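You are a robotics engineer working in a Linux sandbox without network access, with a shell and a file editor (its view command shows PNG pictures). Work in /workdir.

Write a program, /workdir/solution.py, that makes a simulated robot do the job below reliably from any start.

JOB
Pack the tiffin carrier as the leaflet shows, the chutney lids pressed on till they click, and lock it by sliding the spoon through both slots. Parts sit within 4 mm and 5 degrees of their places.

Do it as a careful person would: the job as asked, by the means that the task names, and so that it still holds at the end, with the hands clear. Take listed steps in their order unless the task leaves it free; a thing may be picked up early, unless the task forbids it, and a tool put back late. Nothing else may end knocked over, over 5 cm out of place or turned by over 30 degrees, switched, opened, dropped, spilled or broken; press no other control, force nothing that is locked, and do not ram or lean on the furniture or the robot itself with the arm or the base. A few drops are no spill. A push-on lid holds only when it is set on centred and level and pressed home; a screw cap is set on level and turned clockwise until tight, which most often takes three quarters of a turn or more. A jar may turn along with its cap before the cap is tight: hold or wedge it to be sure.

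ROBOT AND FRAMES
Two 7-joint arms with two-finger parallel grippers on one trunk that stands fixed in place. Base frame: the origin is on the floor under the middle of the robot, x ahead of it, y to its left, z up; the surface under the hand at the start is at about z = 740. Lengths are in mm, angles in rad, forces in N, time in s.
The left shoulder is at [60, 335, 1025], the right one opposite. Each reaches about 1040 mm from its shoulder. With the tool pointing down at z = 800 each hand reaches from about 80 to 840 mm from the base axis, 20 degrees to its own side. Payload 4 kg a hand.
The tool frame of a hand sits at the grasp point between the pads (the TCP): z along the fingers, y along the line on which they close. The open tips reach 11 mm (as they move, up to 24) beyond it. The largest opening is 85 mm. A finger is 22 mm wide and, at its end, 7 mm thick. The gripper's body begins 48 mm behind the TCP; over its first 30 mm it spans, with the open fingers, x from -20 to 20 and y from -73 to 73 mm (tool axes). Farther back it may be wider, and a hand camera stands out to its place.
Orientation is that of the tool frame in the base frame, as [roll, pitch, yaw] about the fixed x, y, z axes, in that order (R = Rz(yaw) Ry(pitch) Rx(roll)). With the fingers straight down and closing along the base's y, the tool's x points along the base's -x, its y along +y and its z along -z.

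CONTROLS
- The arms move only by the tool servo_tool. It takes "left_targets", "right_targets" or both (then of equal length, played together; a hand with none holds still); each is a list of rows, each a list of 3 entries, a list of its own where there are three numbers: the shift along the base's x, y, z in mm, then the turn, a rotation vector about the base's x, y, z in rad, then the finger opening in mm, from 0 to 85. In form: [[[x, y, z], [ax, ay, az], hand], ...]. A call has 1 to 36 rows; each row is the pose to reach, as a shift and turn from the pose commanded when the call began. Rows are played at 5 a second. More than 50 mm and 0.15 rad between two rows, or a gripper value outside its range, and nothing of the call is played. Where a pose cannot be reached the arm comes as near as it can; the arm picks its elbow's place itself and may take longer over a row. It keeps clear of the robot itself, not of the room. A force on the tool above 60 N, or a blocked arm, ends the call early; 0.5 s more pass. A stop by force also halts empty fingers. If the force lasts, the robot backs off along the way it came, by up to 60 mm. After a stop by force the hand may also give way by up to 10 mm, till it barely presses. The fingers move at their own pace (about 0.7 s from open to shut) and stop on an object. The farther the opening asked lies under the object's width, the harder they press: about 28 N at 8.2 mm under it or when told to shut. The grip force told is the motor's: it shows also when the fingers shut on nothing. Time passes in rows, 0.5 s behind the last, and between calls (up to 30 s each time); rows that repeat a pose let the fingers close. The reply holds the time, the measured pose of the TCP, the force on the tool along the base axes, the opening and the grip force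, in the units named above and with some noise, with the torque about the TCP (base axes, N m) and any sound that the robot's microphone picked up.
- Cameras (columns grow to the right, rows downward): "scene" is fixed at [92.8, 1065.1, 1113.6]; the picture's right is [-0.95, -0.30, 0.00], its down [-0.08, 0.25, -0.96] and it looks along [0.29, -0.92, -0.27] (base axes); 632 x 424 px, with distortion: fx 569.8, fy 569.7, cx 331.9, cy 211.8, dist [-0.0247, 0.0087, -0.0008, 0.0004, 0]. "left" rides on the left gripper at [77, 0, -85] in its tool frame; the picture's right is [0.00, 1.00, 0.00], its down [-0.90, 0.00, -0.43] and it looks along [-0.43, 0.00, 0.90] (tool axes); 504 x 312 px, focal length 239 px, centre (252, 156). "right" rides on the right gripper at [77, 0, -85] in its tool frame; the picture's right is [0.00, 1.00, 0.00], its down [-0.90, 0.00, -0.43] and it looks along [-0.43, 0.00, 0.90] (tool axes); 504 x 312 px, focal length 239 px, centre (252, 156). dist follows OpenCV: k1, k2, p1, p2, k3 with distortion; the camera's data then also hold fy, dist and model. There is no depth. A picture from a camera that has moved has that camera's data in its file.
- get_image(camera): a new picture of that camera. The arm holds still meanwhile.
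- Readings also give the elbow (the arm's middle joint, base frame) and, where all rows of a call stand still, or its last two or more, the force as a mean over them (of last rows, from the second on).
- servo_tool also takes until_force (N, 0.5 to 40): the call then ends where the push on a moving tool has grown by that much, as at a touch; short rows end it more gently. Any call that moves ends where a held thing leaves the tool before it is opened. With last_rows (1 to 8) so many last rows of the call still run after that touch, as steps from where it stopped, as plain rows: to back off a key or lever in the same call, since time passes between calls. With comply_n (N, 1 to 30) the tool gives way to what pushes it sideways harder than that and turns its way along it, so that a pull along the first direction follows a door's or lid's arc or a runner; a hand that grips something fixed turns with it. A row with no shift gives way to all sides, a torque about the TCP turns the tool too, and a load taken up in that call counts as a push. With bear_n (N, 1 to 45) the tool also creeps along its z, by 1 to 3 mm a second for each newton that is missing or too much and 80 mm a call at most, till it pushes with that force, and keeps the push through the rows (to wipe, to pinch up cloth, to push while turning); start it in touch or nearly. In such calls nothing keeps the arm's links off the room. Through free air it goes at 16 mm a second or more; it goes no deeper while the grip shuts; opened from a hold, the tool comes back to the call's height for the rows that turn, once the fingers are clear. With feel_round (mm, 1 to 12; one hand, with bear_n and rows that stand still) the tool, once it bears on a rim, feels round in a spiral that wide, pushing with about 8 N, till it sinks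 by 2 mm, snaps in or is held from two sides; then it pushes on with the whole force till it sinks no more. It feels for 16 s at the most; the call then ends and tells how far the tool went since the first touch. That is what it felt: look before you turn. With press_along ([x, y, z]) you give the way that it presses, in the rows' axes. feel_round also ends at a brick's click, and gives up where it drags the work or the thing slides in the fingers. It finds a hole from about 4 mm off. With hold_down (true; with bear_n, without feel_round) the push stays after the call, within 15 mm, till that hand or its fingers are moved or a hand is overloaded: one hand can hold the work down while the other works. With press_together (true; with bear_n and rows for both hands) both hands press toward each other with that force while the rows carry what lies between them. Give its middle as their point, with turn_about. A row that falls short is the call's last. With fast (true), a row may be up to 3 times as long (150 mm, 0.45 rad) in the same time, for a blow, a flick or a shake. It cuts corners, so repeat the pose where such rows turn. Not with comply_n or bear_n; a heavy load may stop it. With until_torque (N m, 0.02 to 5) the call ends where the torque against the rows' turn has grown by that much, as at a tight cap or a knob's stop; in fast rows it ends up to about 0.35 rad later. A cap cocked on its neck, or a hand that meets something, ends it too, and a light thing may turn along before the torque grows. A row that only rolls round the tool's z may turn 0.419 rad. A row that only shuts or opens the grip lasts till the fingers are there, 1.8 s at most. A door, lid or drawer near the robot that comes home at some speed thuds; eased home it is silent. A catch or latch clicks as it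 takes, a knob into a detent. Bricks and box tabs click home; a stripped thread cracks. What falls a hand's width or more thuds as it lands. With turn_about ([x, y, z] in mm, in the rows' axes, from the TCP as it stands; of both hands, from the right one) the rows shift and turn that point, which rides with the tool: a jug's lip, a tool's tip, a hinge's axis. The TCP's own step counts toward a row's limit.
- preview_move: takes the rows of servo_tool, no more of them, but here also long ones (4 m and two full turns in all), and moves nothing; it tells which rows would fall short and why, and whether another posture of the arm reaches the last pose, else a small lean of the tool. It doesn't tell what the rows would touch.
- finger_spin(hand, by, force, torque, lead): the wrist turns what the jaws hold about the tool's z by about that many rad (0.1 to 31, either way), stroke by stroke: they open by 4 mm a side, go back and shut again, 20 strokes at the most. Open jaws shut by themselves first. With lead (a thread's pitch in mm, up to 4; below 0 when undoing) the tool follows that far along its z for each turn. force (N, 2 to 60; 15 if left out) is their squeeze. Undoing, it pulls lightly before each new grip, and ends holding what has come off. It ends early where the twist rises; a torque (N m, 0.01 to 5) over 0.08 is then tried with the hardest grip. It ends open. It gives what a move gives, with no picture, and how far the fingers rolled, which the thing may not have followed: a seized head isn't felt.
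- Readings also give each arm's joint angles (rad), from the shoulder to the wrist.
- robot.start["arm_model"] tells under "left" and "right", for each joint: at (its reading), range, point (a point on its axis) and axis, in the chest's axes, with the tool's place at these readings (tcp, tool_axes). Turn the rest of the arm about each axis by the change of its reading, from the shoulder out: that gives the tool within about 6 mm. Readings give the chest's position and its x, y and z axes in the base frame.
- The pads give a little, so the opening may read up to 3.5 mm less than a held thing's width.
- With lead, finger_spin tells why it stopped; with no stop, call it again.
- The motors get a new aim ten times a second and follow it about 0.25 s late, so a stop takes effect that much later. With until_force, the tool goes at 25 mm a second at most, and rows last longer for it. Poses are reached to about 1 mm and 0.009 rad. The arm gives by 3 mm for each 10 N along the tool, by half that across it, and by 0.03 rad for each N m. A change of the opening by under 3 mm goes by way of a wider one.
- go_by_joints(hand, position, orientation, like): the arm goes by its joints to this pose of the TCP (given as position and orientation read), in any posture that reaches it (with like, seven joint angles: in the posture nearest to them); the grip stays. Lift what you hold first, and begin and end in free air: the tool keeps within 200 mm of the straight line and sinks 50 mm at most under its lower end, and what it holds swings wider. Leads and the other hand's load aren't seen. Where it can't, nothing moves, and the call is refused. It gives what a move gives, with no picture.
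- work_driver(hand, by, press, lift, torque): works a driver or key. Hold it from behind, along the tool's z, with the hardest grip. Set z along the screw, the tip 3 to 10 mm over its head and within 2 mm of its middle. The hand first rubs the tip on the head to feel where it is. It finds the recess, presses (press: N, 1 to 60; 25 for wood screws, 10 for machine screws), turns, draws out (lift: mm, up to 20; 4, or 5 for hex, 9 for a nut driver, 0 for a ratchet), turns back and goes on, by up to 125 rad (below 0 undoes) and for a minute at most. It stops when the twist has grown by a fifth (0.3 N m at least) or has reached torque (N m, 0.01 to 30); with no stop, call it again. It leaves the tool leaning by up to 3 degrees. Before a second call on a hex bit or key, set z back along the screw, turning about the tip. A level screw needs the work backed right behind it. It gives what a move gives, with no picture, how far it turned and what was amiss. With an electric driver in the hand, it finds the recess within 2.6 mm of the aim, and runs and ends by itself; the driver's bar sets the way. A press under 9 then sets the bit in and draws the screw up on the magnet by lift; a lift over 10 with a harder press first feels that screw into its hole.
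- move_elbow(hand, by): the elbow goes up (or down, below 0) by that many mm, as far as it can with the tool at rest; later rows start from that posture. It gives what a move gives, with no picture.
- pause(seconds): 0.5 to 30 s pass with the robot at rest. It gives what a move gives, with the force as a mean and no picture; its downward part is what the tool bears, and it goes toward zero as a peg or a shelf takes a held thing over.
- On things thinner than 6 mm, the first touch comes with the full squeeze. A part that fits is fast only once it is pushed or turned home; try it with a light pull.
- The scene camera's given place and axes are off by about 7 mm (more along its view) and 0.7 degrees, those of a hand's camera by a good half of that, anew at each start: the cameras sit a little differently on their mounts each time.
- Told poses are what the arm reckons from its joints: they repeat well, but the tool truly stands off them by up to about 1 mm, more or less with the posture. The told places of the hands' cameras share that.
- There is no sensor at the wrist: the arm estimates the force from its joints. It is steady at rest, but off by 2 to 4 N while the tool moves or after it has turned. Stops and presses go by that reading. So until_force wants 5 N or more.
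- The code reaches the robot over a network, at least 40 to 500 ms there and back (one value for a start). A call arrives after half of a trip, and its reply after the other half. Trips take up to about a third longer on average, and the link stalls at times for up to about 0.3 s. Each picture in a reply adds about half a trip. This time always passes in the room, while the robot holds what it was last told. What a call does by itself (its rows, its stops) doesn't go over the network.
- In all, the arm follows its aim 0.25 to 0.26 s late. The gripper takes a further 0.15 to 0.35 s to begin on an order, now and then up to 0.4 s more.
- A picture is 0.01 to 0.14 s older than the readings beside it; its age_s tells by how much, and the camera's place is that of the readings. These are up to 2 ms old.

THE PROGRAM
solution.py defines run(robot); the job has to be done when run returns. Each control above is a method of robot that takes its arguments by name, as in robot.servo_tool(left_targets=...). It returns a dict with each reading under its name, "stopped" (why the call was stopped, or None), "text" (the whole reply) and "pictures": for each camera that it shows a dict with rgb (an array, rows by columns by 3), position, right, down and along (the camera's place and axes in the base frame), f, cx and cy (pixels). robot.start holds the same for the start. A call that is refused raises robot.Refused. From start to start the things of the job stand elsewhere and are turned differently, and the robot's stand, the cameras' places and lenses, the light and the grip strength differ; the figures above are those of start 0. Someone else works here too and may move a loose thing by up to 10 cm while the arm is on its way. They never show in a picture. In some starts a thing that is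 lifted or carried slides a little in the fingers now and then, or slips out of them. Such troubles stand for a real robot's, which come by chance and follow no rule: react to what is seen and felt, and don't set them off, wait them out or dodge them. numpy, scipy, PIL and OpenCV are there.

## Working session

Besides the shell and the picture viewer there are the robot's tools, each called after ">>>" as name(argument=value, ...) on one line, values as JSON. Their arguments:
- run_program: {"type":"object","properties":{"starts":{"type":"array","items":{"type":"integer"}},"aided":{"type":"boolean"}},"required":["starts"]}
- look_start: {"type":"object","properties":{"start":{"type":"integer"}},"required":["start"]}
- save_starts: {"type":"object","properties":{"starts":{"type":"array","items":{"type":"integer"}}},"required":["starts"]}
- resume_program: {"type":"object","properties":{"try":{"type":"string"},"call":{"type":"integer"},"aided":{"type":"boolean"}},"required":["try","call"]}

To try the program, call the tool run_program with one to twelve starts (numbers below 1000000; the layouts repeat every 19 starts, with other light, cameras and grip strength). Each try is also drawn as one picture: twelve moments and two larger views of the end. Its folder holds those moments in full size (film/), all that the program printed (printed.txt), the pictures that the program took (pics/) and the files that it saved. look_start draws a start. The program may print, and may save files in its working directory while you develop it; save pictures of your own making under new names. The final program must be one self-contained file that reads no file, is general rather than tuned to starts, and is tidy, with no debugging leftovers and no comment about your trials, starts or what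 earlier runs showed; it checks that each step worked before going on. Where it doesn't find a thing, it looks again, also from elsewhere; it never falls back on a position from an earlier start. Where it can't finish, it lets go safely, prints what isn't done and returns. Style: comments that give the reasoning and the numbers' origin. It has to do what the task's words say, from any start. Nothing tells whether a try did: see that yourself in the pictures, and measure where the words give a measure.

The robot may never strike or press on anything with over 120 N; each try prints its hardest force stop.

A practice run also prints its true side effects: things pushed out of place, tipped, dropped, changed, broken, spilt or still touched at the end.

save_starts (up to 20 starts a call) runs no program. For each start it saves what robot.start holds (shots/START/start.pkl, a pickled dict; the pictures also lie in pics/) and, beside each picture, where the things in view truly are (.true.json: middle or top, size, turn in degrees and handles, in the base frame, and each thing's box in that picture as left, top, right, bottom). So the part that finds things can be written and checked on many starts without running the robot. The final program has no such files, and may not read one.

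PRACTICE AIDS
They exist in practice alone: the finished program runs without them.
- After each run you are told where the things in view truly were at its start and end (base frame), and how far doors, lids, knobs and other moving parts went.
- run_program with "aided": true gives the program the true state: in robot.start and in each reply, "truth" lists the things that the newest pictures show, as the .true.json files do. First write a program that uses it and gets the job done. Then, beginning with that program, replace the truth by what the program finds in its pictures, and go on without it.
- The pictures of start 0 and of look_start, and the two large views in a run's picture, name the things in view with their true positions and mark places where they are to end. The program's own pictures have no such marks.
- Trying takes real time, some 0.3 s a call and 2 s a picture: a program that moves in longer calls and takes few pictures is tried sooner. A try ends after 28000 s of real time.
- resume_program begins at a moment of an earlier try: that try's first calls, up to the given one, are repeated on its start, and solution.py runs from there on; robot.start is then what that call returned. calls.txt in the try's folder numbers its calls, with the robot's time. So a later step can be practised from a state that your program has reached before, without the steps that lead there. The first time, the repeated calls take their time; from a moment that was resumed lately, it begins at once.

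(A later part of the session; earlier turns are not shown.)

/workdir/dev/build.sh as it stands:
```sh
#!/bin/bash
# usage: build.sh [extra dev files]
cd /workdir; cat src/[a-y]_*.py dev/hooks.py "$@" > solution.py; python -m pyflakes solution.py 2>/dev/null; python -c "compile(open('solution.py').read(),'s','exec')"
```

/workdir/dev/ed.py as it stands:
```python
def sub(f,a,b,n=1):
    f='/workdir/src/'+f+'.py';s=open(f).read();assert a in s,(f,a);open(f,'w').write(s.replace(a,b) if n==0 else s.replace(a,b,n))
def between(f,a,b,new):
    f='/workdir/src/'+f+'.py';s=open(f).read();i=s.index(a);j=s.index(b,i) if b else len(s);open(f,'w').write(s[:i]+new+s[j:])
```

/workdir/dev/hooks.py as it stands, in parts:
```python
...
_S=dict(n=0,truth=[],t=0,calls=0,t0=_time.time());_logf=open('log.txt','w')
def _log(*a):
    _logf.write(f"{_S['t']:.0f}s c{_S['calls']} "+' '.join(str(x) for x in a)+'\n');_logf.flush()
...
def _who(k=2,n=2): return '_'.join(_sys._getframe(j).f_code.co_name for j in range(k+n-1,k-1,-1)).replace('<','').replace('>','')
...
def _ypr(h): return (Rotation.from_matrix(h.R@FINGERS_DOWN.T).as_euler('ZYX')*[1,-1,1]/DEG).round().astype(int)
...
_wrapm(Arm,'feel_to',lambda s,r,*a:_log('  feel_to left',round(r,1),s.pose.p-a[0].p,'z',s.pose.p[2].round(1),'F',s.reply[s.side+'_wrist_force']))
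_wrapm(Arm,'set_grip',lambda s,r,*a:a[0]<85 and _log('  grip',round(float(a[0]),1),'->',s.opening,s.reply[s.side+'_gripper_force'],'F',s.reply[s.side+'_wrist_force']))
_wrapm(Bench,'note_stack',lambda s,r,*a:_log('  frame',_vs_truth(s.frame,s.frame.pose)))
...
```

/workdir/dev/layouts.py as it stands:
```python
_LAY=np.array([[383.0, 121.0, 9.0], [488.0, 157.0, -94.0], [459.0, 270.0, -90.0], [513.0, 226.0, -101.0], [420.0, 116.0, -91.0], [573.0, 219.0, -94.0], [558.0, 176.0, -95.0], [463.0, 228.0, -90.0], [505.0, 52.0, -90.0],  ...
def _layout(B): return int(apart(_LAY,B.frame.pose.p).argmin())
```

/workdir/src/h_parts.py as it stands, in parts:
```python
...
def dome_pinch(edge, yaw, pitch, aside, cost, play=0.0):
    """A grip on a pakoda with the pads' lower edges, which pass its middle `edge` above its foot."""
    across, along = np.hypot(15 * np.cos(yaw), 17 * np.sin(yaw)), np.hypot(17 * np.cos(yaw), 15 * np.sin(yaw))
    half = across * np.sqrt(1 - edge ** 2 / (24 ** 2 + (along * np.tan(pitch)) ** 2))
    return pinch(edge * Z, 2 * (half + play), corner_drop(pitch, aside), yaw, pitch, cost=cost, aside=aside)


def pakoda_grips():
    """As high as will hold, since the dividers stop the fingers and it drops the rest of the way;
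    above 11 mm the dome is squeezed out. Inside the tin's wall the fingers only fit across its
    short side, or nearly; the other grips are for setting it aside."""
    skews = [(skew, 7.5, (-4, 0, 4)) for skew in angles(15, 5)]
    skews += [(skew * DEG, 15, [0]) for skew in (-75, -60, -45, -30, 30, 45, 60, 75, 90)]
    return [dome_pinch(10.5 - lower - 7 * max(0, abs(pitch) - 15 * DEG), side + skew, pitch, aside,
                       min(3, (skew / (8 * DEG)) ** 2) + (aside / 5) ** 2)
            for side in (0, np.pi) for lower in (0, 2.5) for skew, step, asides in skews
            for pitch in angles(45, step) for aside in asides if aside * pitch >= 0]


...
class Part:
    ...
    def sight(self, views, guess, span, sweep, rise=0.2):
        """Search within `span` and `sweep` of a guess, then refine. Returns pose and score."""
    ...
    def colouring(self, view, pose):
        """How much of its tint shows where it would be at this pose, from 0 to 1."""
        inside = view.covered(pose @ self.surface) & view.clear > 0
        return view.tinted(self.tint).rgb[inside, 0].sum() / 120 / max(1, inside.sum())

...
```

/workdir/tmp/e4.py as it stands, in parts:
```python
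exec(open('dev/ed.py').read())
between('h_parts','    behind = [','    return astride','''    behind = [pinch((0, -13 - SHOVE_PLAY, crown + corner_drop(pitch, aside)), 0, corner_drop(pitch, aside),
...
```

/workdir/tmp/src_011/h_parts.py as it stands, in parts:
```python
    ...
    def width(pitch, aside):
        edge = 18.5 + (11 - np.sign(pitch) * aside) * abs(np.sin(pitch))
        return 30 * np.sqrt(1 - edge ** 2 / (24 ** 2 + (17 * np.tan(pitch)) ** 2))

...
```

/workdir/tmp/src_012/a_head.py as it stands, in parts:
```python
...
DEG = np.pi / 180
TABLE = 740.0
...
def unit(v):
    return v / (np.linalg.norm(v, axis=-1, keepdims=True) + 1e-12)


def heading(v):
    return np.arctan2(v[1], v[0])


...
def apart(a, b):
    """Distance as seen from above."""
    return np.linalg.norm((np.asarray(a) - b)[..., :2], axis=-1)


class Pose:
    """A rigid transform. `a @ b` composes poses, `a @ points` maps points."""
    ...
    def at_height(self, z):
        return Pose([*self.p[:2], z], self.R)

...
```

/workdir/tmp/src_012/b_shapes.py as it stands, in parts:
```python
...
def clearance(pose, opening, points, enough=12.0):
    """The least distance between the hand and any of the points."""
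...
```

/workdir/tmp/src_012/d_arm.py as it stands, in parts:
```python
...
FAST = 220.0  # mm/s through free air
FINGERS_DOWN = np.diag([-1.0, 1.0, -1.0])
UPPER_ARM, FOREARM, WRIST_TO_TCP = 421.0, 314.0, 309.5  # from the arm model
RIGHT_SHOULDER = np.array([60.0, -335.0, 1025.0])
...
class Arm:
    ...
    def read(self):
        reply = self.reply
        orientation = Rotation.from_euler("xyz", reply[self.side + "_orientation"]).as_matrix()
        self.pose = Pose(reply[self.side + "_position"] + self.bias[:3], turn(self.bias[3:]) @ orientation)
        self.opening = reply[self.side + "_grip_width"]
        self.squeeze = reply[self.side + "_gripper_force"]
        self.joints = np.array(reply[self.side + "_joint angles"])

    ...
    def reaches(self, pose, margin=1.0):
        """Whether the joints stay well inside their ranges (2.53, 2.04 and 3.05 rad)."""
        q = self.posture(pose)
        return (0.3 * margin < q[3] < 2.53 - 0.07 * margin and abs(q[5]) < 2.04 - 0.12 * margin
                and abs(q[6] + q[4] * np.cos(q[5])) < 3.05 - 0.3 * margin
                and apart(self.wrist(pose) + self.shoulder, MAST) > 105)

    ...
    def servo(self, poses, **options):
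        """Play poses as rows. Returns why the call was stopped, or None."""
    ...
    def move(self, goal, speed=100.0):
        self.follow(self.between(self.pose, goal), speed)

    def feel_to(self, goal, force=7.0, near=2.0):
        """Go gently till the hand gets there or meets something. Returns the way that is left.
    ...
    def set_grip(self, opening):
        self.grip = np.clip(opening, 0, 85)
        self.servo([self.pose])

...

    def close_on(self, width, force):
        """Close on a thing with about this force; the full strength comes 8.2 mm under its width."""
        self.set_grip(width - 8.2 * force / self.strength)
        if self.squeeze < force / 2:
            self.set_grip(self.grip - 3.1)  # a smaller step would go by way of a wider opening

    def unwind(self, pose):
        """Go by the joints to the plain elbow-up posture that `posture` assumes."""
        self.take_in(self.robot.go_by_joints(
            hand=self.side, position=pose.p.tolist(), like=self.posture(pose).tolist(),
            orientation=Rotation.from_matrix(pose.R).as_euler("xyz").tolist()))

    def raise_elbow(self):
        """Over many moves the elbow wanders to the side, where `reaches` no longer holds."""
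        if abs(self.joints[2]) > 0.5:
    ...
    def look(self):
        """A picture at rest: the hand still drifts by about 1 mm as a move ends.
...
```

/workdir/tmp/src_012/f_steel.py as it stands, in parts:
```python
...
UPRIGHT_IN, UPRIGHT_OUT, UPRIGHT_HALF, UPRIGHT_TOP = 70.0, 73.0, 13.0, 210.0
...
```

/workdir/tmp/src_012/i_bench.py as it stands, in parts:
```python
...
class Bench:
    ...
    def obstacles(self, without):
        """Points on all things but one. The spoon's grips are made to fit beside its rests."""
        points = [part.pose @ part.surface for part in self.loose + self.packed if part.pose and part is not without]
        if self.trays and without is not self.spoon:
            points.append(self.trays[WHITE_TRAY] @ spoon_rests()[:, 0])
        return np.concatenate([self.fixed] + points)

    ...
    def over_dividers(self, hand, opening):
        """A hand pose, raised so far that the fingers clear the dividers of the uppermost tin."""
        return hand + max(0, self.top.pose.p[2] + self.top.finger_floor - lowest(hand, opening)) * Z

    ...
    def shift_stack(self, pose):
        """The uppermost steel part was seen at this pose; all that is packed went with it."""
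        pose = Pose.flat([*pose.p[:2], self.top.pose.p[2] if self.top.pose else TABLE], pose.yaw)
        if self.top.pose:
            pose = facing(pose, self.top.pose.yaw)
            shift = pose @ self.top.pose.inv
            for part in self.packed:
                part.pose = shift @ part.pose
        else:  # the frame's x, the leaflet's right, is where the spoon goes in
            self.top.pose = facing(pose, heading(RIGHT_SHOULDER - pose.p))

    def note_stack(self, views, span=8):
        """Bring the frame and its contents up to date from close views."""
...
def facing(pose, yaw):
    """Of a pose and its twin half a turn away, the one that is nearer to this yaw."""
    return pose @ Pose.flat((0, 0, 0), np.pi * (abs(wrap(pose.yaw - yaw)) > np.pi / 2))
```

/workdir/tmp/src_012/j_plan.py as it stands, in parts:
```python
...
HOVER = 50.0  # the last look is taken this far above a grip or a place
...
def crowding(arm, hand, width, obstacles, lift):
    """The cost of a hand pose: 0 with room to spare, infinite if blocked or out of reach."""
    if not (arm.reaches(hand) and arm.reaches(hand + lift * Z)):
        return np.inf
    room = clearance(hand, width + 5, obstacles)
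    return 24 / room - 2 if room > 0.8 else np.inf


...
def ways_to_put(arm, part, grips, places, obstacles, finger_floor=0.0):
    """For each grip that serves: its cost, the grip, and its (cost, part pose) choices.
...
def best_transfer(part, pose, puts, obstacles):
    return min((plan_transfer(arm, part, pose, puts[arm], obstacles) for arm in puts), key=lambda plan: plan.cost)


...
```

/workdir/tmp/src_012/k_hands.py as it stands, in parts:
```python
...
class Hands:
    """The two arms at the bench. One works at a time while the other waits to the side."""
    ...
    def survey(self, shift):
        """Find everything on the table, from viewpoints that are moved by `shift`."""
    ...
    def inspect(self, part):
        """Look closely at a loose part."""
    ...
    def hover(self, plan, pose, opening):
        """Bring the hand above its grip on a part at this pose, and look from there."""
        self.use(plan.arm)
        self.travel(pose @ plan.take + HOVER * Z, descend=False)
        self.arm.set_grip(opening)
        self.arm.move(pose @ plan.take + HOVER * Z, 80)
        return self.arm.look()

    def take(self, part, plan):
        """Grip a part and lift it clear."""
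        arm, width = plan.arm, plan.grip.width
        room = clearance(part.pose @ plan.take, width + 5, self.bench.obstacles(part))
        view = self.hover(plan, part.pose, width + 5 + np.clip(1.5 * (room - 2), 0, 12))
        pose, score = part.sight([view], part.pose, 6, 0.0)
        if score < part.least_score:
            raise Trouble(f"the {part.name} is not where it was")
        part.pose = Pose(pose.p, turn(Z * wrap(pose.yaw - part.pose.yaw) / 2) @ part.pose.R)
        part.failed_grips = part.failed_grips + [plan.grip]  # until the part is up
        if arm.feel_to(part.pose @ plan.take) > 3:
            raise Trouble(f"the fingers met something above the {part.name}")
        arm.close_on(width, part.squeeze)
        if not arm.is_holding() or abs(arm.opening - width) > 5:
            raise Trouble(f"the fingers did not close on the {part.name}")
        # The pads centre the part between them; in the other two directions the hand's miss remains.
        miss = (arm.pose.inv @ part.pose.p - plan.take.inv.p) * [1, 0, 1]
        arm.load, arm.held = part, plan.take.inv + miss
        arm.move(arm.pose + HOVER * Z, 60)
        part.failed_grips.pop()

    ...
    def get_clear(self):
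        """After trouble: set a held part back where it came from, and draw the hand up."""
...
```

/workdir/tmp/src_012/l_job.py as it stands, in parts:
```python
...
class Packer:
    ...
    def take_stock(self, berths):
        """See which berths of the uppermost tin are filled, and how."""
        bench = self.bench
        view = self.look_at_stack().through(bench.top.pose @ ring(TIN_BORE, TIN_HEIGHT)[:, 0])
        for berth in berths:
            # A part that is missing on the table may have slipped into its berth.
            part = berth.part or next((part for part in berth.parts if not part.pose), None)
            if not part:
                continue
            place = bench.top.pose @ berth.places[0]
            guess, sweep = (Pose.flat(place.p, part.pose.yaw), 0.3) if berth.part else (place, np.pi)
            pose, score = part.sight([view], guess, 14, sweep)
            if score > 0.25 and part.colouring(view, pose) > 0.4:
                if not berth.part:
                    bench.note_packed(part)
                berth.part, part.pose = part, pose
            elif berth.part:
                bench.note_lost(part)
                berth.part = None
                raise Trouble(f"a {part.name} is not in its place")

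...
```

```bash
cd /workdir && cat > tmp/e5.py <<'EOF'
exec(open('dev/ed.py').read())
sub('i_bench','''            self.top.pose = facing(pose, heading(RIGHT_SHOULDER - pose.p))
''','''            pose = facing(pose, heading(RIGHT_SHOULDER - pose.p))
        self.top.pose = pose
''')
sub('l_job','score > 0.25 and part.colouring(view, pose) > 0.4','score > 0.25 and part.colouring(view, pose) > 0.15')
sub('k_hands','''        part.failed_grips = part.failed_grips + [plan.grip]  # until the part is up
''','')
sub('k_hands','''        view = self.hover(plan, part.pose, width + 5''','''        part.failed_grips = part.failed_grips + [plan.grip]  # until the part is up
        view = self.hover(plan, part.pose, width + 5''')
sub('j_plan','''    return 24 / room - 2 if room > 0.8 else np.inf''','''    stretched = not arm.reaches(hand.at_height(TABLE + UPRIGHT_TOP + HOVER))  # it could not pass over the frame here
    return 24 / room - 2 + 10 * stretched if room > 0.8 else np.inf''')
between('d_arm','    def close_on','    def unwind','''    def close_on(self, width, force):
        """Close on a thing with about this force; the full strength comes 8.2 mm under its width.

        The last steps are as short as the gripper takes them, so that the pads don't strike it.
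        """
        goal = width - 8.2 * force / self.strength
        for opening in (goal + 2 * GRIP_STEP, goal + GRIP_STEP):
            if 0 < opening < self.grip - 3:
                self.set_grip(opening)
        self.set_grip(goal)
        if self.squeeze < force / 3:
            self.set_grip(goal - GRIP_STEP)

''')
sub('d_arm','FINGERS_DOWN = np','GRIP_STEP = 3.1  # a smaller change of the opening would go by way of a wider one\nFINGERS_DOWN = np')
sub('h_parts','dome_pinch(10.5 - lower - 7 * max(0, abs(pitch) - 15 * DEG), side','dome_pinch(edge, side')
sub('h_parts','for lower in (0, 2.5)','for edge in (7.5, 5.5)')
s=open('dev/hooks.py').read()
s=s.replace("a[0]<85 and _log('  grip'","a[0]<85 and (s.squeeze>1 or _who(3,1)!='close_on') and _log('  grip'")
open('dev/hooks.py','w').write(s)
EOF
python tmp/e5.py; cat > dev/x4.py <<'EOF'
def _crush(P):
    H,B=P.hands,P.bench
    for k,part in enumerate(B.pakodas+B.eggs):
      try:
        H.inspect(part);O=B.obstacles(part)
        puts={a:ways_to_put(a,part,part.grips[:150],[part.pose],O) for a in H.arms};plan=best_transfer(part,part.pose,puts,O);arm=plan.arm;w=plan.grip.width
        room=clearance(part.pose@plan.take,w+5,O);wide=w+5+np.clip(1.5*(room-2),0,12)
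        v=H.hover(plan,part.pose,wide);part.pose=Pose(part.sight([v],part.pose,6,0)[0].p,part.pose.R);arm.feel_to(part.pose@plan.take);o=[]
        def g(x): arm.grip=x;arm.servo([arm.pose]*2);o.append(f'{arm.opening}/{arm.squeeze:.0f}')
        if k%3==0:
            for d in (3.1,0,-3.1,-6.2,-9.3,-12.4,3.1,0,-3.1): g(w+d+1.5*(k>0))
        elif k%3==1:
            for d in [3]*8+[5]*4+[7]*4+[10]*4: arm.grip=wide;arm.servo([arm.pose]);g(w-d)
        else:
            for _ in range(8): arm.grip=wide;arm.servo([arm.pose]);arm.close_on(w,13);o.append(f'{arm.opening}/{arm.squeeze:.0f}')
        _log('CRUSH',part.name,k%3,arm.strength,round(w,1),_ypr(plan.take),*o);arm.set_grip(wide);arm.move(arm.pose+60*Z)
      except Exception as e: _log('CRUSH',e);H.get_clear()
def _rt(part):
    T=_S['truth'];top=[t for t in T if 'red-b' in t['name']][0];B=_S['P'].bench
    t=min([t for t in T if 'pak' in t['name']],key=lambda t:apart(part.pose.p,t['centre']));return np.array(t['centre'])-top['centre'],t['yaw'],t['tilt']
_nudge0=Hands.nudge
def _nudge(self,part,plan):
    if part.name!='pakoda': return _nudge0(self,part,plan)
    arm,bench=plan.arm,self.bench;stroke=plan.goal.p-part.pose.p;u=unit(stroke);w=plan.grip.width
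    bench.note_stack([self.hover(plan,part.pose,w)],4);p0,y0,_=_rt(part);h=bench.over_dividers(part.pose@plan.take,w);o=[]
    def m(tag): arm.look();p,y,t=_rt(part);o.append(f'{tag}:{(p-p0)@u:.1f},{(p-p0)@np.cross(Z,u):.1f} y{y-y0:.0f} t{t}')
    left=arm.feel_to(h);m('down')
    for d in (apart(stroke,0),apart(stroke,0)+2.5): arm.feel_to(h+u*d,near=.1);m(f'{(arm.pose.p-h.p)@u:.1f}z{arm.pose.p[2]-h.p[2]:.1f}')
    arm.move(arm.pose+HOVER*Z,50);m('up');_log('SHOVE',round(w),_ypr(plan.take),f'want {apart(stroke,0)-3.5:.1f}',*o)
Hands.nudge=_nudge
_steps0=Packer.steps
def _steps(self):
    self.hands.survey(0);S=_steps0(self);k=_layout(self.bench);_log('LAYOUT',k)
    if k in(0,3): return [('crush',_crush,self)]
    if k in(1,4,6,7): return S[:2]
    return S[:1]+S[2:]
Packer.steps=_steps
_clear0=Hands.get_clear
def _clear(self):
    if _S['t']>1250: raise RuntimeError('time')
    _clear0(self)
Hands.get_clear=_clear
EOF
dev/build.sh dev/layouts.py dev/x4.py
```

```text
(no output)
```

>>> run_program(starts=[38,3,39,42,44,40,43,46,47], aided=true)

```text
start 38: the program ran to its end; ended at 686 s after 399 calls; force stops 0; side effects: tiffin pakoda broken; tiffin pakoda broken; tiffin pakoda broken; picture: runs/013_start38/film.png
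truly, at the start (base frame, mm): tiffin frame middle [383.0, 121.0, 845.0], turned 9.0 degrees; red-banded tin middle [474.0, 320.0, 772.0], turned -90.0 degrees; yellow-banded tin middle [324.0, 490.0, 772.0], turned -90.0 degrees; green-banded tin middle [324.0, 320.0, 772.0], turned -90.0 degrees; fried pakoda middle [249.0, 191.0, 752.0], turned -59.0 degrees; fried pakoda middle [220.0, -120.0, 752.0], turned 81.0 degrees; fried pakoda middle [570.0, -154.0, 752.0], turned -3.0 degrees; fried pakoda middle [313.0, -73.0, 756.0], turned 120.0 degrees; fried pakoda middle [257.0, 86.0, 752.0], turned 91.0 degrees; fried pakoda middle [271.0, -16.0, 756.0], turned -101.0 degrees; hard-boiled egg middle [526.0, -372.0, 760.0], turned 33.0 degrees; hard-boiled egg middle [247.0, -362.0, 760.0], turned -73.0 degrees; mint chutney pot middle [433.0, -24.0, 760.0], turned -147.0 degrees; tomato chutney pot middle [437.0, -107.0, 760.0], turned -90.0 degrees; tiffin lid middle [474.0, 490.0, 755.0], turned -90.0 degrees; locking spoon middle [501.0, -143.0, 757.0], turned -90.0 degrees
truly, at the end (base frame, mm): tiffin frame middle [383.0, 121.0, 845.0], turned 9.0 degrees; red-banded tin middle [474.0, 320.0, 772.0], turned -90.0 degrees; yellow-banded tin middle [324.0, 490.0, 772.0], turned -90.0 degrees; green-banded tin middle [324.0, 320.0, 772.0], turned -90.0 degrees; fried pakoda middle [249.0, 191.0, 752.0], turned -58.0 degrees; fried pakoda middle [218.0, -120.0, 752.0], turned 81.0 degrees; fried pakoda middle [570.0, -154.0, 752.0], turned -2.0 degrees; fried pakoda middle [314.0, -73.0, 756.0], turned 123.0 degrees; fried pakoda middle [257.0, 85.0, 752.0], turned 89.0 degrees; fried pakoda middle [271.0, -16.0, 756.0], turned -101.0 degrees; hard-boiled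 egg middle [525.0, -373.0, 760.0], turned 33.0 degrees; hard-boiled egg middle [247.0, -362.0, 760.0], turned -73.0 degrees; mint chutney pot middle [433.0, -24.0, 760.0], turned -147.0 degrees; tomato chutney pot middle [437.0, -107.0, 760.0], turned -90.0 degrees; tiffin lid middle [474.0, 490.0, 755.0], turned -90.0 degrees; locking spoon middle [501.0, -143.0, 757.0], turned -90.0 degrees
sim 686.2 real 959 pics 31

start 3: the program ran to its end; ended at 604 s after 356 calls; force stops 0; side effects: tiffin pakoda broken; tiffin pakoda broken; tiffin pakoda broken; tiffin pakoda broken; picture: runs/013_start3/film.png
truly, at the start (base frame, mm): tiffin frame middle [513.0, 226.0, 845.0], turned -101.0 degrees; red-banded tin middle [574.0, 420.0, 772.0], turned -90.0 degrees; yellow-banded tin middle [424.0, 590.0, 772.0], turned -90.0 degrees; green-banded tin middle [424.0, 420.0, 772.0], turned -90.0 degrees; fried pakoda middle [370.0, 259.0, 752.0], turned 160.0 degrees; fried pakoda middle [321.0, -115.0, 752.0], turned -12.0 degrees; fried pakoda middle [328.0, 52.0, 752.0], turned 143.0 degrees; fried pakoda middle [657.0, -38.0, 752.0], turned 22.0 degrees; fried pakoda middle [453.0, 7.0, 756.0], turned 178.0 degrees; fried pakoda middle [457.0, 78.0, 756.0], turned 155.0 degrees; hard-boiled egg middle [573.0, -263.0, 760.0], turned -128.0 degrees; hard-boiled egg middle [401.0, -135.0, 764.0], turned -102.0 degrees; mint chutney pot middle [368.0, 167.0, 756.0], turned 130.0 degrees; tomato chutney pot middle [537.0, -7.0, 760.0], turned -90.0 degrees; tiffin lid middle [574.0, 590.0, 755.0], turned -90.0 degrees; locking spoon middle [601.0, -44.0, 757.0], turned -90.0 degrees
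truly, at the end (base frame, mm): tiffin frame middle [513.0, 226.0, 845.0], turned -101.0 degrees; red-banded tin middle [574.0, 420.0, 772.0], turned -90.0 degrees; yellow-banded tin middle [424.0, 590.0, 772.0], turned -90.0 degrees; green-banded tin middle [424.0, 420.0, 772.0], turned -90.0 degrees; fried pakoda middle [371.0, 258.0, 752.0], turned 162.0 degrees; fried pakoda middle [321.0, -115.0, 752.0], turned -12.0 degrees; fried pakoda middle [328.0, 51.0, 752.0], turned 143.0 degrees; fried pakoda middle [657.0, -39.0, 752.0], turned 17.0 degrees; fried pakoda middle [454.0, 6.0, 756.0], turned -177.0 degrees; fried pakoda middle [457.0, 78.0, 756.0], turned 155.0 degrees; hard-boiled egg middle [573.0, -263.0, 760.0], turned -128.0 degrees; hard-boiled egg middle [401.0, -136.0, 764.0], turned -102.0 degrees; mint chutney pot middle [368.0, 167.0, 756.0], turned 130.0 degrees; tomato chutney pot middle [537.0, -7.0, 760.0], turned -90.0 degrees; tiffin lid middle [574.0, 590.0, 755.0], turned -90.0 degrees; locking spoon middle [601.0, -44.0, 757.0], turned -90.0 degrees
sim 603.5 real 874 pics 31

start 39: the program ran to its end; ended at 1377 s after 677 calls; force stops 0; side effects: none; picture: runs/013_start39/film.png
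truly, at the start (base frame, mm): tiffin frame middle [488.0, 157.0, 845.0], turned -94.0 degrees; red-banded tin middle [524.0, 370.0, 772.0], turned -90.0 degrees; yellow-banded tin middle [374.0, 540.0, 772.0], turned -90.0 degrees; green-banded tin middle [374.0, 370.0, 772.0], turned -90.0 degrees; fried pakoda middle [341.0, 17.0, 756.0], turned -90.0 degrees; fried pakoda middle [400.0, -297.0, 752.0], turned 21.0 degrees; fried pakoda middle [277.0, 68.0, 752.0], turned 155.0 degrees; fried pakoda middle [369.0, -135.0, 756.0], turned -8.0 degrees; fried pakoda middle [312.0, 133.0, 752.0], turned 143.0 degrees; fried pakoda middle [274.0, -111.0, 752.0], turned -172.0 degrees; hard-boiled egg middle [416.0, -60.0, 764.0], turned -61.0 degrees; hard-boiled egg middle [667.0, -259.0, 760.0], turned 170.0 degrees; mint chutney pot middle [613.0, -131.0, 756.0], turned -123.0 degrees; tomato chutney pot middle [419.0, 17.0, 760.0], turned 115.0 degrees; tiffin lid middle [524.0, 540.0, 755.0], turned -90.0 degrees; locking spoon middle [551.0, -93.0, 757.0], turned -90.0 degrees
truly, at the end (base frame, mm): tiffin frame middle [488.0, 157.0, 845.0], turned -94.0 degrees; red-banded tin middle [486.0, 158.0, 774.0], turned -94.0 degrees; yellow-banded tin middle [374.0, 540.0, 772.0], turned -90.0 degrees; green-banded tin middle [374.0, 370.0, 772.0], turned -90.0 degrees; fried pakoda middle [531.0, 156.0, 764.0], turned 176.0 degrees; fried pakoda middle [461.0, 121.0, 764.0], turned 53.0 degrees; fried pakoda middle [511.0, 196.0, 764.0], turned -123.0 degrees; fried pakoda middle [443.0, 159.0, 764.0], turned 0.0 degrees; fried pakoda middle [467.0, 199.0, 764.0], turned -64.0 degrees; fried pakoda middle [505.0, 119.0, 764.0], turned 118.0 degrees; hard-boiled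 egg middle [416.0, -60.0, 764.0], turned -61.0 degrees; hard-boiled egg middle [667.0, -259.0, 760.0], turned 170.0 degrees; mint chutney pot middle [613.0, -131.0, 756.0], turned -123.0 degrees; tomato chutney pot middle [419.0, 17.0, 760.0], turned 115.0 degrees; tiffin lid middle [524.0, 540.0, 755.0], turned -90.0 degrees; locking spoon middle [551.0, -93.0, 757.0], turned -90.0 degrees
the pakoda is not where it was
 in pack
    self.hands.retire()
    ~~~~~~~~~~~~~~~~~^^
  File "solution.py", line 1656, in retire
    self.get_clear()
    ~~~~~~~~~~~~~~^^
  File "solution.py", line 2216, in _clear
    if _S['t']>1250: raise RuntimeError('time')
                     ^^^^^^^^^^^^^^^^^^^^^^^^^^
RuntimeError: time

sim 1377.0 real 2022 pics 131

start 42: the program ran to its end; ended at 1326 s after 639 calls; force stops 0; side effects: none; picture: runs/013_start42/film.png
truly, at the start (base frame, mm): tiffin frame middle [420.0, 116.0, 845.0], turned -91.0 degrees; red-banded tin middle [470.0, 310.0, 772.0], turned -90.0 degrees; yellow-banded tin middle [319.0, 479.0, 772.0], turned -90.0 degrees; green-banded tin middle [320.0, 309.0, 772.0], turned -90.0 degrees; fried pakoda middle [223.0, 112.0, 752.0], turned 20.0 degrees; fried pakoda middle [369.0, -364.0, 752.0], turned -179.0 degrees; fried pakoda middle [235.0, 172.0, 752.0], turned 166.0 degrees; fried pakoda middle [541.0, 27.0, 752.0], turned -108.0 degrees; fried pakoda middle [280.0, 90.0, 752.0], turned -91.0 degrees; fried pakoda middle [578.0, -139.0, 752.0], turned -12.0 degrees; hard-boiled egg middle [229.0, -263.0, 760.0], turned -66.0 degrees; hard-boiled egg middle [445.0, -344.0, 760.0], turned -8.0 degrees; mint chutney pot middle [577.0, -214.0, 756.0], turned -55.0 degrees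; tomato chutney pot middle [223.0, -107.0, 756.0], turned -163.0 degrees; tiffin lid middle [469.0, 480.0, 755.0], turned -90.0 degrees; locking spoon middle [501.0, -143.0, 757.0], turned -90.0 degrees
truly, at the end (base frame, mm): tiffin frame middle [420.0, 116.0, 845.0], turned -91.0 degrees; red-banded tin middle [422.0, 117.0, 774.0], turned -91.0 degrees; yellow-banded tin middle [319.0, 479.0, 772.0], turned -90.0 degrees; green-banded tin middle [320.0, 309.0, 772.0], turned -90.0 degrees; fried pakoda middle [443.0, 78.0, 764.0], turned 115.0 degrees; fried pakoda middle [465.0, 116.0, 764.0], turned -178.0 degrees; fried pakoda middle [444.0, 154.0, 764.0], turned 63.0 degrees; fried pakoda middle [398.0, 80.0, 764.0], turned 57.0 degrees; fried pakoda middle [402.0, 156.0, 764.0], turned -57.0 degrees; fried pakoda middle [378.0, 117.0, 764.0], turned 4.0 degrees; hard-boiled egg middle [229.0, -263.0, 760.0], turned -66.0 degrees; hard-boiled egg middle [445.0, -344.0, 760.0], turned -8.0 degrees; mint chutney pot middle [577.0, -214.0, 756.0], turned -55.0 degrees; tomato chutney pot middle [223.0, -107.0, 756.0], turned -163.0 degrees; tiffin lid middle [469.0, 480.0, 755.0], turned -90.0 degrees; locking spoon middle [501.0, -143.0, 757.0], turned -90.0 degrees
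the pakoda slipped out of the fingers
the pakoda slipped out of the fingers
 in pack
    self.hands.retire()
    ~~~~~~~~~~~~~~~~~^^
  File "solution.py", line 1656, in retire
    self.get_clear()
    ~~~~~~~~~~~~~~^^
  File "solution.py", line 2216, in _clear
    if _S['t']>1250: raise RuntimeError('time')
                     ^^^^^^^^^^^^^^^^^^^^^^^^^^
RuntimeError: time

sim 1325.7 real 1972 pics 120

start 44: the program ran to its end; ended at 1317 s after 667 calls; force stops 0; side effects: none; picture: runs/013_start44/film.png
truly, at the start (base frame, mm): tiffin frame middle [558.0, 176.0, 845.0], turned -95.0 degrees; red-banded tin middle [598.0, 365.0, 772.0], turned -91.0 degrees; yellow-banded tin middle [450.0, 537.0, 772.0], turned -91.0 degrees; green-banded tin middle [448.0, 367.0, 772.0], turned -91.0 degrees; fried pakoda middle [676.0, 178.0, 752.0], turned -8.0 degrees; fried pakoda middle [419.0, -6.0, 756.0], turned 71.0 degrees; fried pakoda middle [404.0, 91.0, 752.0], turned 84.0 degrees; fried pakoda middle [585.0, -68.0, 756.0], turned 48.0 degrees; fried pakoda middle [418.0, 222.0, 752.0], turned -138.0 degrees; fried pakoda middle [726.0, -138.0, 752.0], turned 78.0 degrees; hard-boiled egg middle [510.0, -185.0, 764.0], turned 99.0 degrees; hard-boiled egg middle [413.0, -268.0, 760.0], turned -117.0 degrees; mint chutney pot middle [356.0, -116.0, 756.0], turned 18.0 degrees; tomato chutney pot middle [504.0, -303.0, 756.0], turned -10.0 degrees; tiffin lid middle [600.0, 535.0, 755.0], turned -91.0 degrees; locking spoon middle [651.0, -93.0, 757.0], turned -90.0 degrees
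truly, at the end (base frame, mm): tiffin frame middle [558.0, 176.0, 845.0], turned -95.0 degrees; red-banded tin middle [557.0, 176.0, 774.0], turned -96.0 degrees; yellow-banded tin middle [450.0, 537.0, 772.0], turned -91.0 degrees; green-banded tin middle [448.0, 367.0, 772.0], turned -91.0 degrees; fried pakoda middle [600.0, 172.0, 764.0], turned -4.0 degrees; fried pakoda middle [531.0, 140.0, 764.0], turned 51.0 degrees; fried pakoda middle [539.0, 216.0, 764.0], turned 108.0 degrees; fried pakoda middle [574.0, 135.0, 764.0], turned -64.0 degrees; fried pakoda middle [582.0, 213.0, 764.0], turned -130.0 degrees; fried pakoda middle [513.0, 181.0, 764.0], turned 178.0 degrees; hard-boiled egg middle [510.0, -185.0, 764.0], turned 99.0 degrees; hard-boiled egg middle [413.0, -268.0, 760.0], turned -117.0 degrees; mint chutney pot middle [356.0, -116.0, 756.0], turned 18.0 degrees; tomato chutney pot middle [504.0, -303.0, 756.0], turned -10.0 degrees; tiffin lid middle [600.0, 535.0, 755.0], turned -91.0 degrees; locking spoon middle [651.0, -93.0, 757.0], turned -90.0 degrees
the pakoda slipped out of the fingers
the pakoda is not where it was
the pakoda slipped out of the fingers
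 in pack
    self.hands.retire()
    ~~~~~~~~~~~~~~~~~^^
  File "solution.py", line 1656, in retire
    self.get_clear()
    ~~~~~~~~~~~~~~^^
  File "solution.py", line 2216, in _clear
    if _S['t']>1250: raise RuntimeError('time')
                     ^^^^^^^^^^^^^^^^^^^^^^^^^^
RuntimeError: time

sim 1316.6 real 1936 pics 124

start 40: the program ran to its end; ended at 1279 s after 718 calls; force stops 0; side effects: none; picture: runs/013_start40/film.png
truly, at the start (base frame, mm): tiffin frame middle [459.0, 270.0, 845.0], turned -90.0 degrees; red-banded tin middle [505.0, 463.0, 772.0], turned -89.0 degrees; yellow-banded tin middle [352.0, 631.0, 772.0], turned -89.0 degrees; green-banded tin middle [355.0, 461.0, 772.0], turned -89.0 degrees; fried pakoda middle [251.0, 144.0, 752.0], turned -54.0 degrees; fried pakoda middle [305.0, -199.0, 752.0], turned 94.0 degrees; fried pakoda middle [572.0, 281.0, 752.0], turned 157.0 degrees; fried pakoda middle [322.0, 324.0, 752.0], turned 113.0 degrees; fried pakoda middle [403.0, 57.0, 756.0], turned 178.0 degrees; fried pakoda middle [349.0, 7.0, 756.0], turned 155.0 degrees; hard-boiled egg middle [574.0, -172.0, 760.0], turned -166.0 degrees; hard-boiled egg middle [480.0, 43.0, 764.0], turned -137.0 degrees; mint chutney pot middle [273.0, 31.0, 756.0], turned -116.0 degrees; tomato chutney pot middle [308.0, 242.0, 756.0], turned 20.0 degrees; tiffin lid middle [502.0, 633.0, 755.0], turned -89.0 degrees; locking spoon middle [551.0, 6.0, 757.0], turned -90.0 degrees
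truly, at the end (base frame, mm): tiffin frame middle [459.0, 270.0, 845.0], turned -90.0 degrees; red-banded tin middle [459.0, 270.0, 774.0], turned -91.0 degrees; yellow-banded tin middle [459.0, 269.0, 826.0], turned -90.0 degrees; green-banded tin middle [460.0, 268.0, 878.0], turned -90.0 degrees; fried pakoda middle [251.0, 144.0, 752.0], turned -54.0 degrees; fried pakoda middle [305.0, -199.0, 752.0], turned 94.0 degrees; fried pakoda middle [572.0, 281.0, 752.0], turned 157.0 degrees; fried pakoda middle [322.0, 324.0, 752.0], turned 113.0 degrees; fried pakoda middle [403.0, 57.0, 756.0], turned 178.0 degrees; fried pakoda middle [349.0, 7.0, 756.0], turned 155.0 degrees; tiffin lid middle [460.0, 269.0, 913.0], turned -89.0 degrees; locking spoon middle [460.0, 250.0, 925.0], turned -90.0 degrees; leaflet middle [717.0, 222.0, 873.0], turned -92.0 degrees; white tray middle [439.0, 5.0, 749.0], turned -90.0 degrees; red tray middle [429.0, 547.0, 746.0], turned -89.0 degrees
the spoon can't be made out from the side
 in pack
    self.hands.retire()
    ~~~~~~~~~~~~~~~~~^^
  File "solution.py", line 1656, in retire
    self.get_clear()
    ~~~~~~~~~~~~~~^^
  File "solution.py", line 2216, in _clear
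    if _S['t']>1250: raise RuntimeError('time')
                     ^^^^^^^^^^^^^^^^^^^^^^^^^^
RuntimeError: time

sim 1278.4 real 1886 pics 119

start 43: the program ran to its end; ended at 1080 s after 672 calls; force stops 0; side effects: none; picture: runs/013_start43/film.png
truly, at the start (base frame, mm): tiffin frame middle [573.0, 219.0, 845.0], turned -94.0 degrees; red-banded tin middle [574.0, 420.0, 772.0], turned -90.0 degrees; yellow-banded tin middle [424.0, 590.0, 772.0], turned -90.0 degrees; green-banded tin middle [424.0, 420.0, 772.0], turned -90.0 degrees; fried pakoda middle [402.0, 212.0, 752.0], turned -150.0 degrees; fried pakoda middle [471.0, -241.0, 752.0], turned 123.0 degrees; fried pakoda middle [383.0, 65.0, 756.0], turned -16.0 degrees; fried pakoda middle [476.0, -87.0, 756.0], turned 6.0 degrees; fried pakoda middle [331.0, 282.0, 752.0], turned 103.0 degrees; fried pakoda middle [465.0, 8.0, 756.0], turned 160.0 degrees; hard-boiled egg middle [679.0, -54.0, 760.0], turned -57.0 degrees; hard-boiled egg middle [361.0, -261.0, 760.0], turned 45.0 degrees; mint chutney pot middle [525.0, 78.0, 760.0], turned 146.0 degrees; tomato chutney pot middle [542.0, -239.0, 756.0], turned -2.0 degrees; tiffin lid middle [574.0, 590.0, 755.0], turned -90.0 degrees; locking spoon middle [601.0, -43.0, 757.0], turned -90.0 degrees
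truly, at the end (base frame, mm): tiffin frame middle [573.0, 219.0, 845.0], turned -94.0 degrees; red-banded tin middle [573.0, 219.0, 774.0], turned -95.0 degrees; yellow-banded tin middle [574.0, 220.0, 826.0], turned -94.0 degrees; green-banded tin middle [572.0, 220.0, 878.0], turned -94.0 degrees; fried pakoda middle [402.0, 212.0, 752.0], turned -150.0 degrees; fried pakoda middle [471.0, -241.0, 752.0], turned 123.0 degrees; fried pakoda middle [383.0, 65.0, 756.0], turned -16.0 degrees; fried pakoda middle [476.0, -87.0, 756.0], turned 6.0 degrees; fried pakoda middle [331.0, 282.0, 752.0], turned 103.0 degrees; fried pakoda middle [465.0, 8.0, 756.0], turned 160.0 degrees; tiffin lid middle [573.0, 219.0, 913.0], turned -93.0 degrees; locking spoon middle [571.0, 203.0, 925.0], turned -95.0 degrees; folded yellow t-shirt middle [533.0, -509.0, 770.0], turned -89.0 degrees; red tray middle [499.0, 505.0, 746.0], turned -90.0 degrees; folded yellow t-shirt middle [537.0, -505.0, 750.0], turned -91.0 degrees
sim 1079.8 real 1610 pics 107

start 46: the program ran to its end; ended at 1331 s after 719 calls; force stops 0; side effects: tiffin spoon is still touched; picture: runs/013_start46/film.png
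truly, at the start (base frame, mm): tiffin frame middle [505.0, 52.0, 845.0], turned -90.0 degrees; red-banded tin middle [574.0, 270.0, 772.0], turned -90.0 degrees; yellow-banded tin middle [424.0, 440.0, 772.0], turned -90.0 degrees; green-banded tin middle [424.0, 270.0, 772.0], turned -90.0 degrees; fried pakoda middle [368.0, 52.0, 752.0], turned 25.0 degrees; fried pakoda middle [411.0, -73.0, 756.0], turned -78.0 degrees; fried pakoda middle [319.0, -197.0, 752.0], turned 92.0 degrees; fried pakoda middle [628.0, 29.0, 752.0], turned 106.0 degrees; fried pakoda middle [378.0, -8.0, 752.0], turned 65.0 degrees; fried pakoda middle [310.0, -115.0, 752.0], turned 41.0 degrees; hard-boiled egg middle [455.0, -406.0, 760.0], turned -113.0 degrees; hard-boiled egg middle [516.0, -319.0, 764.0], turned -6.0 degrees; mint chutney pot middle [537.0, -85.0, 760.0], turned -90.0 degrees; tomato chutney pot middle [674.0, -231.0, 756.0], turned -71.0 degrees; tiffin lid middle [574.0, 440.0, 755.0], turned -90.0 degrees; locking spoon middle [601.0, -193.0, 757.0], turned -90.0 degrees
truly, at the end (base frame, mm): tiffin frame middle [505.0, 52.0, 845.0], turned -90.0 degrees; red-banded tin middle [506.0, 53.0, 774.0], turned -89.0 degrees; yellow-banded tin middle [505.0, 53.0, 826.0], turned -89.0 degrees; green-banded tin middle [504.0, 51.0, 878.0], turned -90.0 degrees; fried pakoda middle [368.0, 52.0, 752.0], turned 25.0 degrees; fried pakoda middle [411.0, -73.0, 756.0], turned -78.0 degrees; fried pakoda middle [319.0, -197.0, 752.0], turned 92.0 degrees; fried pakoda middle [628.0, 29.0, 752.0], turned 106.0 degrees; fried pakoda middle [378.0, -8.0, 752.0], turned 65.0 degrees; fried pakoda middle [310.0, -115.0, 752.0], turned 41.0 degrees; tiffin lid middle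 [505.0, 51.0, 913.0], turned -89.0 degrees; locking spoon middle [508.0, -160.0, 988.0], turned -90.0 degrees; white tray middle [489.0, -195.0, 749.0], turned -90.0 degrees; leaflet middle [774.0, 70.0, 873.0], turned -90.0 degrees; red tray middle [499.0, 355.0, 746.0], turned -90.0 degrees
it found no way there; nothing moved
it found no way there; nothing moved
it found no way there; nothing moved
it found no way there; nothing moved
it found no way there; nothing moved
eps[0][1:])
    ~~~~~~~~~~~~^^^^^^^^^^^^^^^
  File "solution.py", line 2026, in attempt
    self.hands.get_clear()
    ~~~~~~~~~~~~~~~~~~~~^^
  File "solution.py", line 2216, in _clear
    if _S['t']>1250: raise RuntimeError('time')
                     ^^^^^^^^^^^^^^^^^^^^^^^^^^
RuntimeError: time

sim 1330.4 real 1990 pics 122

start 47: the program ran to its end; ended at 369 s after 190 calls; force stops 0; side effects: none; picture: runs/013_start47/film.png
truly, at the start (base frame, mm): tiffin frame middle [406.0, 211.0, 845.0], turned -96.0 degrees; red-banded tin middle [474.0, 420.0, 772.0], turned -90.0 degrees; yellow-banded tin middle [324.0, 590.0, 772.0], turned -90.0 degrees; green-banded tin middle [324.0, 420.0, 772.0], turned -90.0 degrees; fried pakoda middle [291.0, 67.0, 756.0], turned -90.0 degrees; fried pakoda middle [439.0, -253.0, 752.0], turned -14.0 degrees; fried pakoda middle [218.0, -27.0, 752.0], turned -167.0 degrees; fried pakoda middle [364.0, 20.0, 756.0], turned -147.0 degrees; fried pakoda middle [633.0, -39.0, 752.0], turned 87.0 degrees; fried pakoda middle [227.0, -91.0, 752.0], turned 126.0 degrees; hard-boiled egg middle [227.0, -174.0, 761.0], turned 9.0 degrees; hard-boiled egg middle [367.0, -142.0, 764.0], turned -90.0 degrees; mint chutney pot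 middle [360.0, -254.0, 756.0], turned -79.0 degrees; tomato chutney pot middle [279.0, 215.0, 756.0], turned 14.0 degrees; tiffin lid middle [474.0, 590.0, 755.0], turned -90.0 degrees; locking spoon middle [501.0, -43.0, 757.0], turned -90.0 degrees
truly, at the end (base frame, mm): tiffin frame middle [412.0, 204.0, 845.0], turned -105.0 degrees; red-banded tin middle [413.0, 205.0, 774.0], turned -104.0 degrees; yellow-banded tin middle [411.0, 206.0, 826.0], turned -105.0 degrees; green-banded tin middle [324.0, 420.0, 772.0], turned -90.0 degrees; fried pakoda middle [291.0, 67.0, 756.0], turned -90.0 degrees; fried pakoda middle [439.0, -253.0, 752.0], turned -14.0 degrees; fried pakoda middle [218.0, -27.0, 752.0], turned -167.0 degrees; fried pakoda middle [364.0, 20.0, 756.0], turned -147.0 degrees; fried pakoda middle [227.0, -91.0, 752.0], turned 126.0 degrees; hard-boiled egg middle [227.0, -174.0, 761.0], turned 9.0 degrees; hard-boiled egg middle [367.0, -142.0, 764.0], turned -90.0 degrees; mint chutney pot middle [360.0, -254.0, 756.0], turned -79.0 degrees; tomato chutney pot middle [279.0, 215.0, 756.0], turned 14.0 degrees; tiffin lid middle [474.0, 590.0, 755.0], turned -90.0 degrees; locking spoon middle [501.0, -43.0, 757.0], turned -90.0 degrees; green pot lid middle [442.0, -153.0, 749.0], turned -90.0 degrees
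the left hand did not get there: stopped in row 2 (left hand): the arm was blocked (upper arm on something outside); the commanded pose is now the measured one
the left hand did not get there: it fell short
the left hand did not get there: it fell short
the left hand did not get there: it fell short
the left hand did not get there: it fell short
the left hand did not get there: it fell short
Not done: eggs in it, green tin on it, chutney pots in it, lid on the green pot, lid on the red pot, tiffin lid on top, spoon through the slots, spoon pushed home
The hands may not be clear: the left hand did not get there: it fell short
sim 368.8 real 624 pics 33
```

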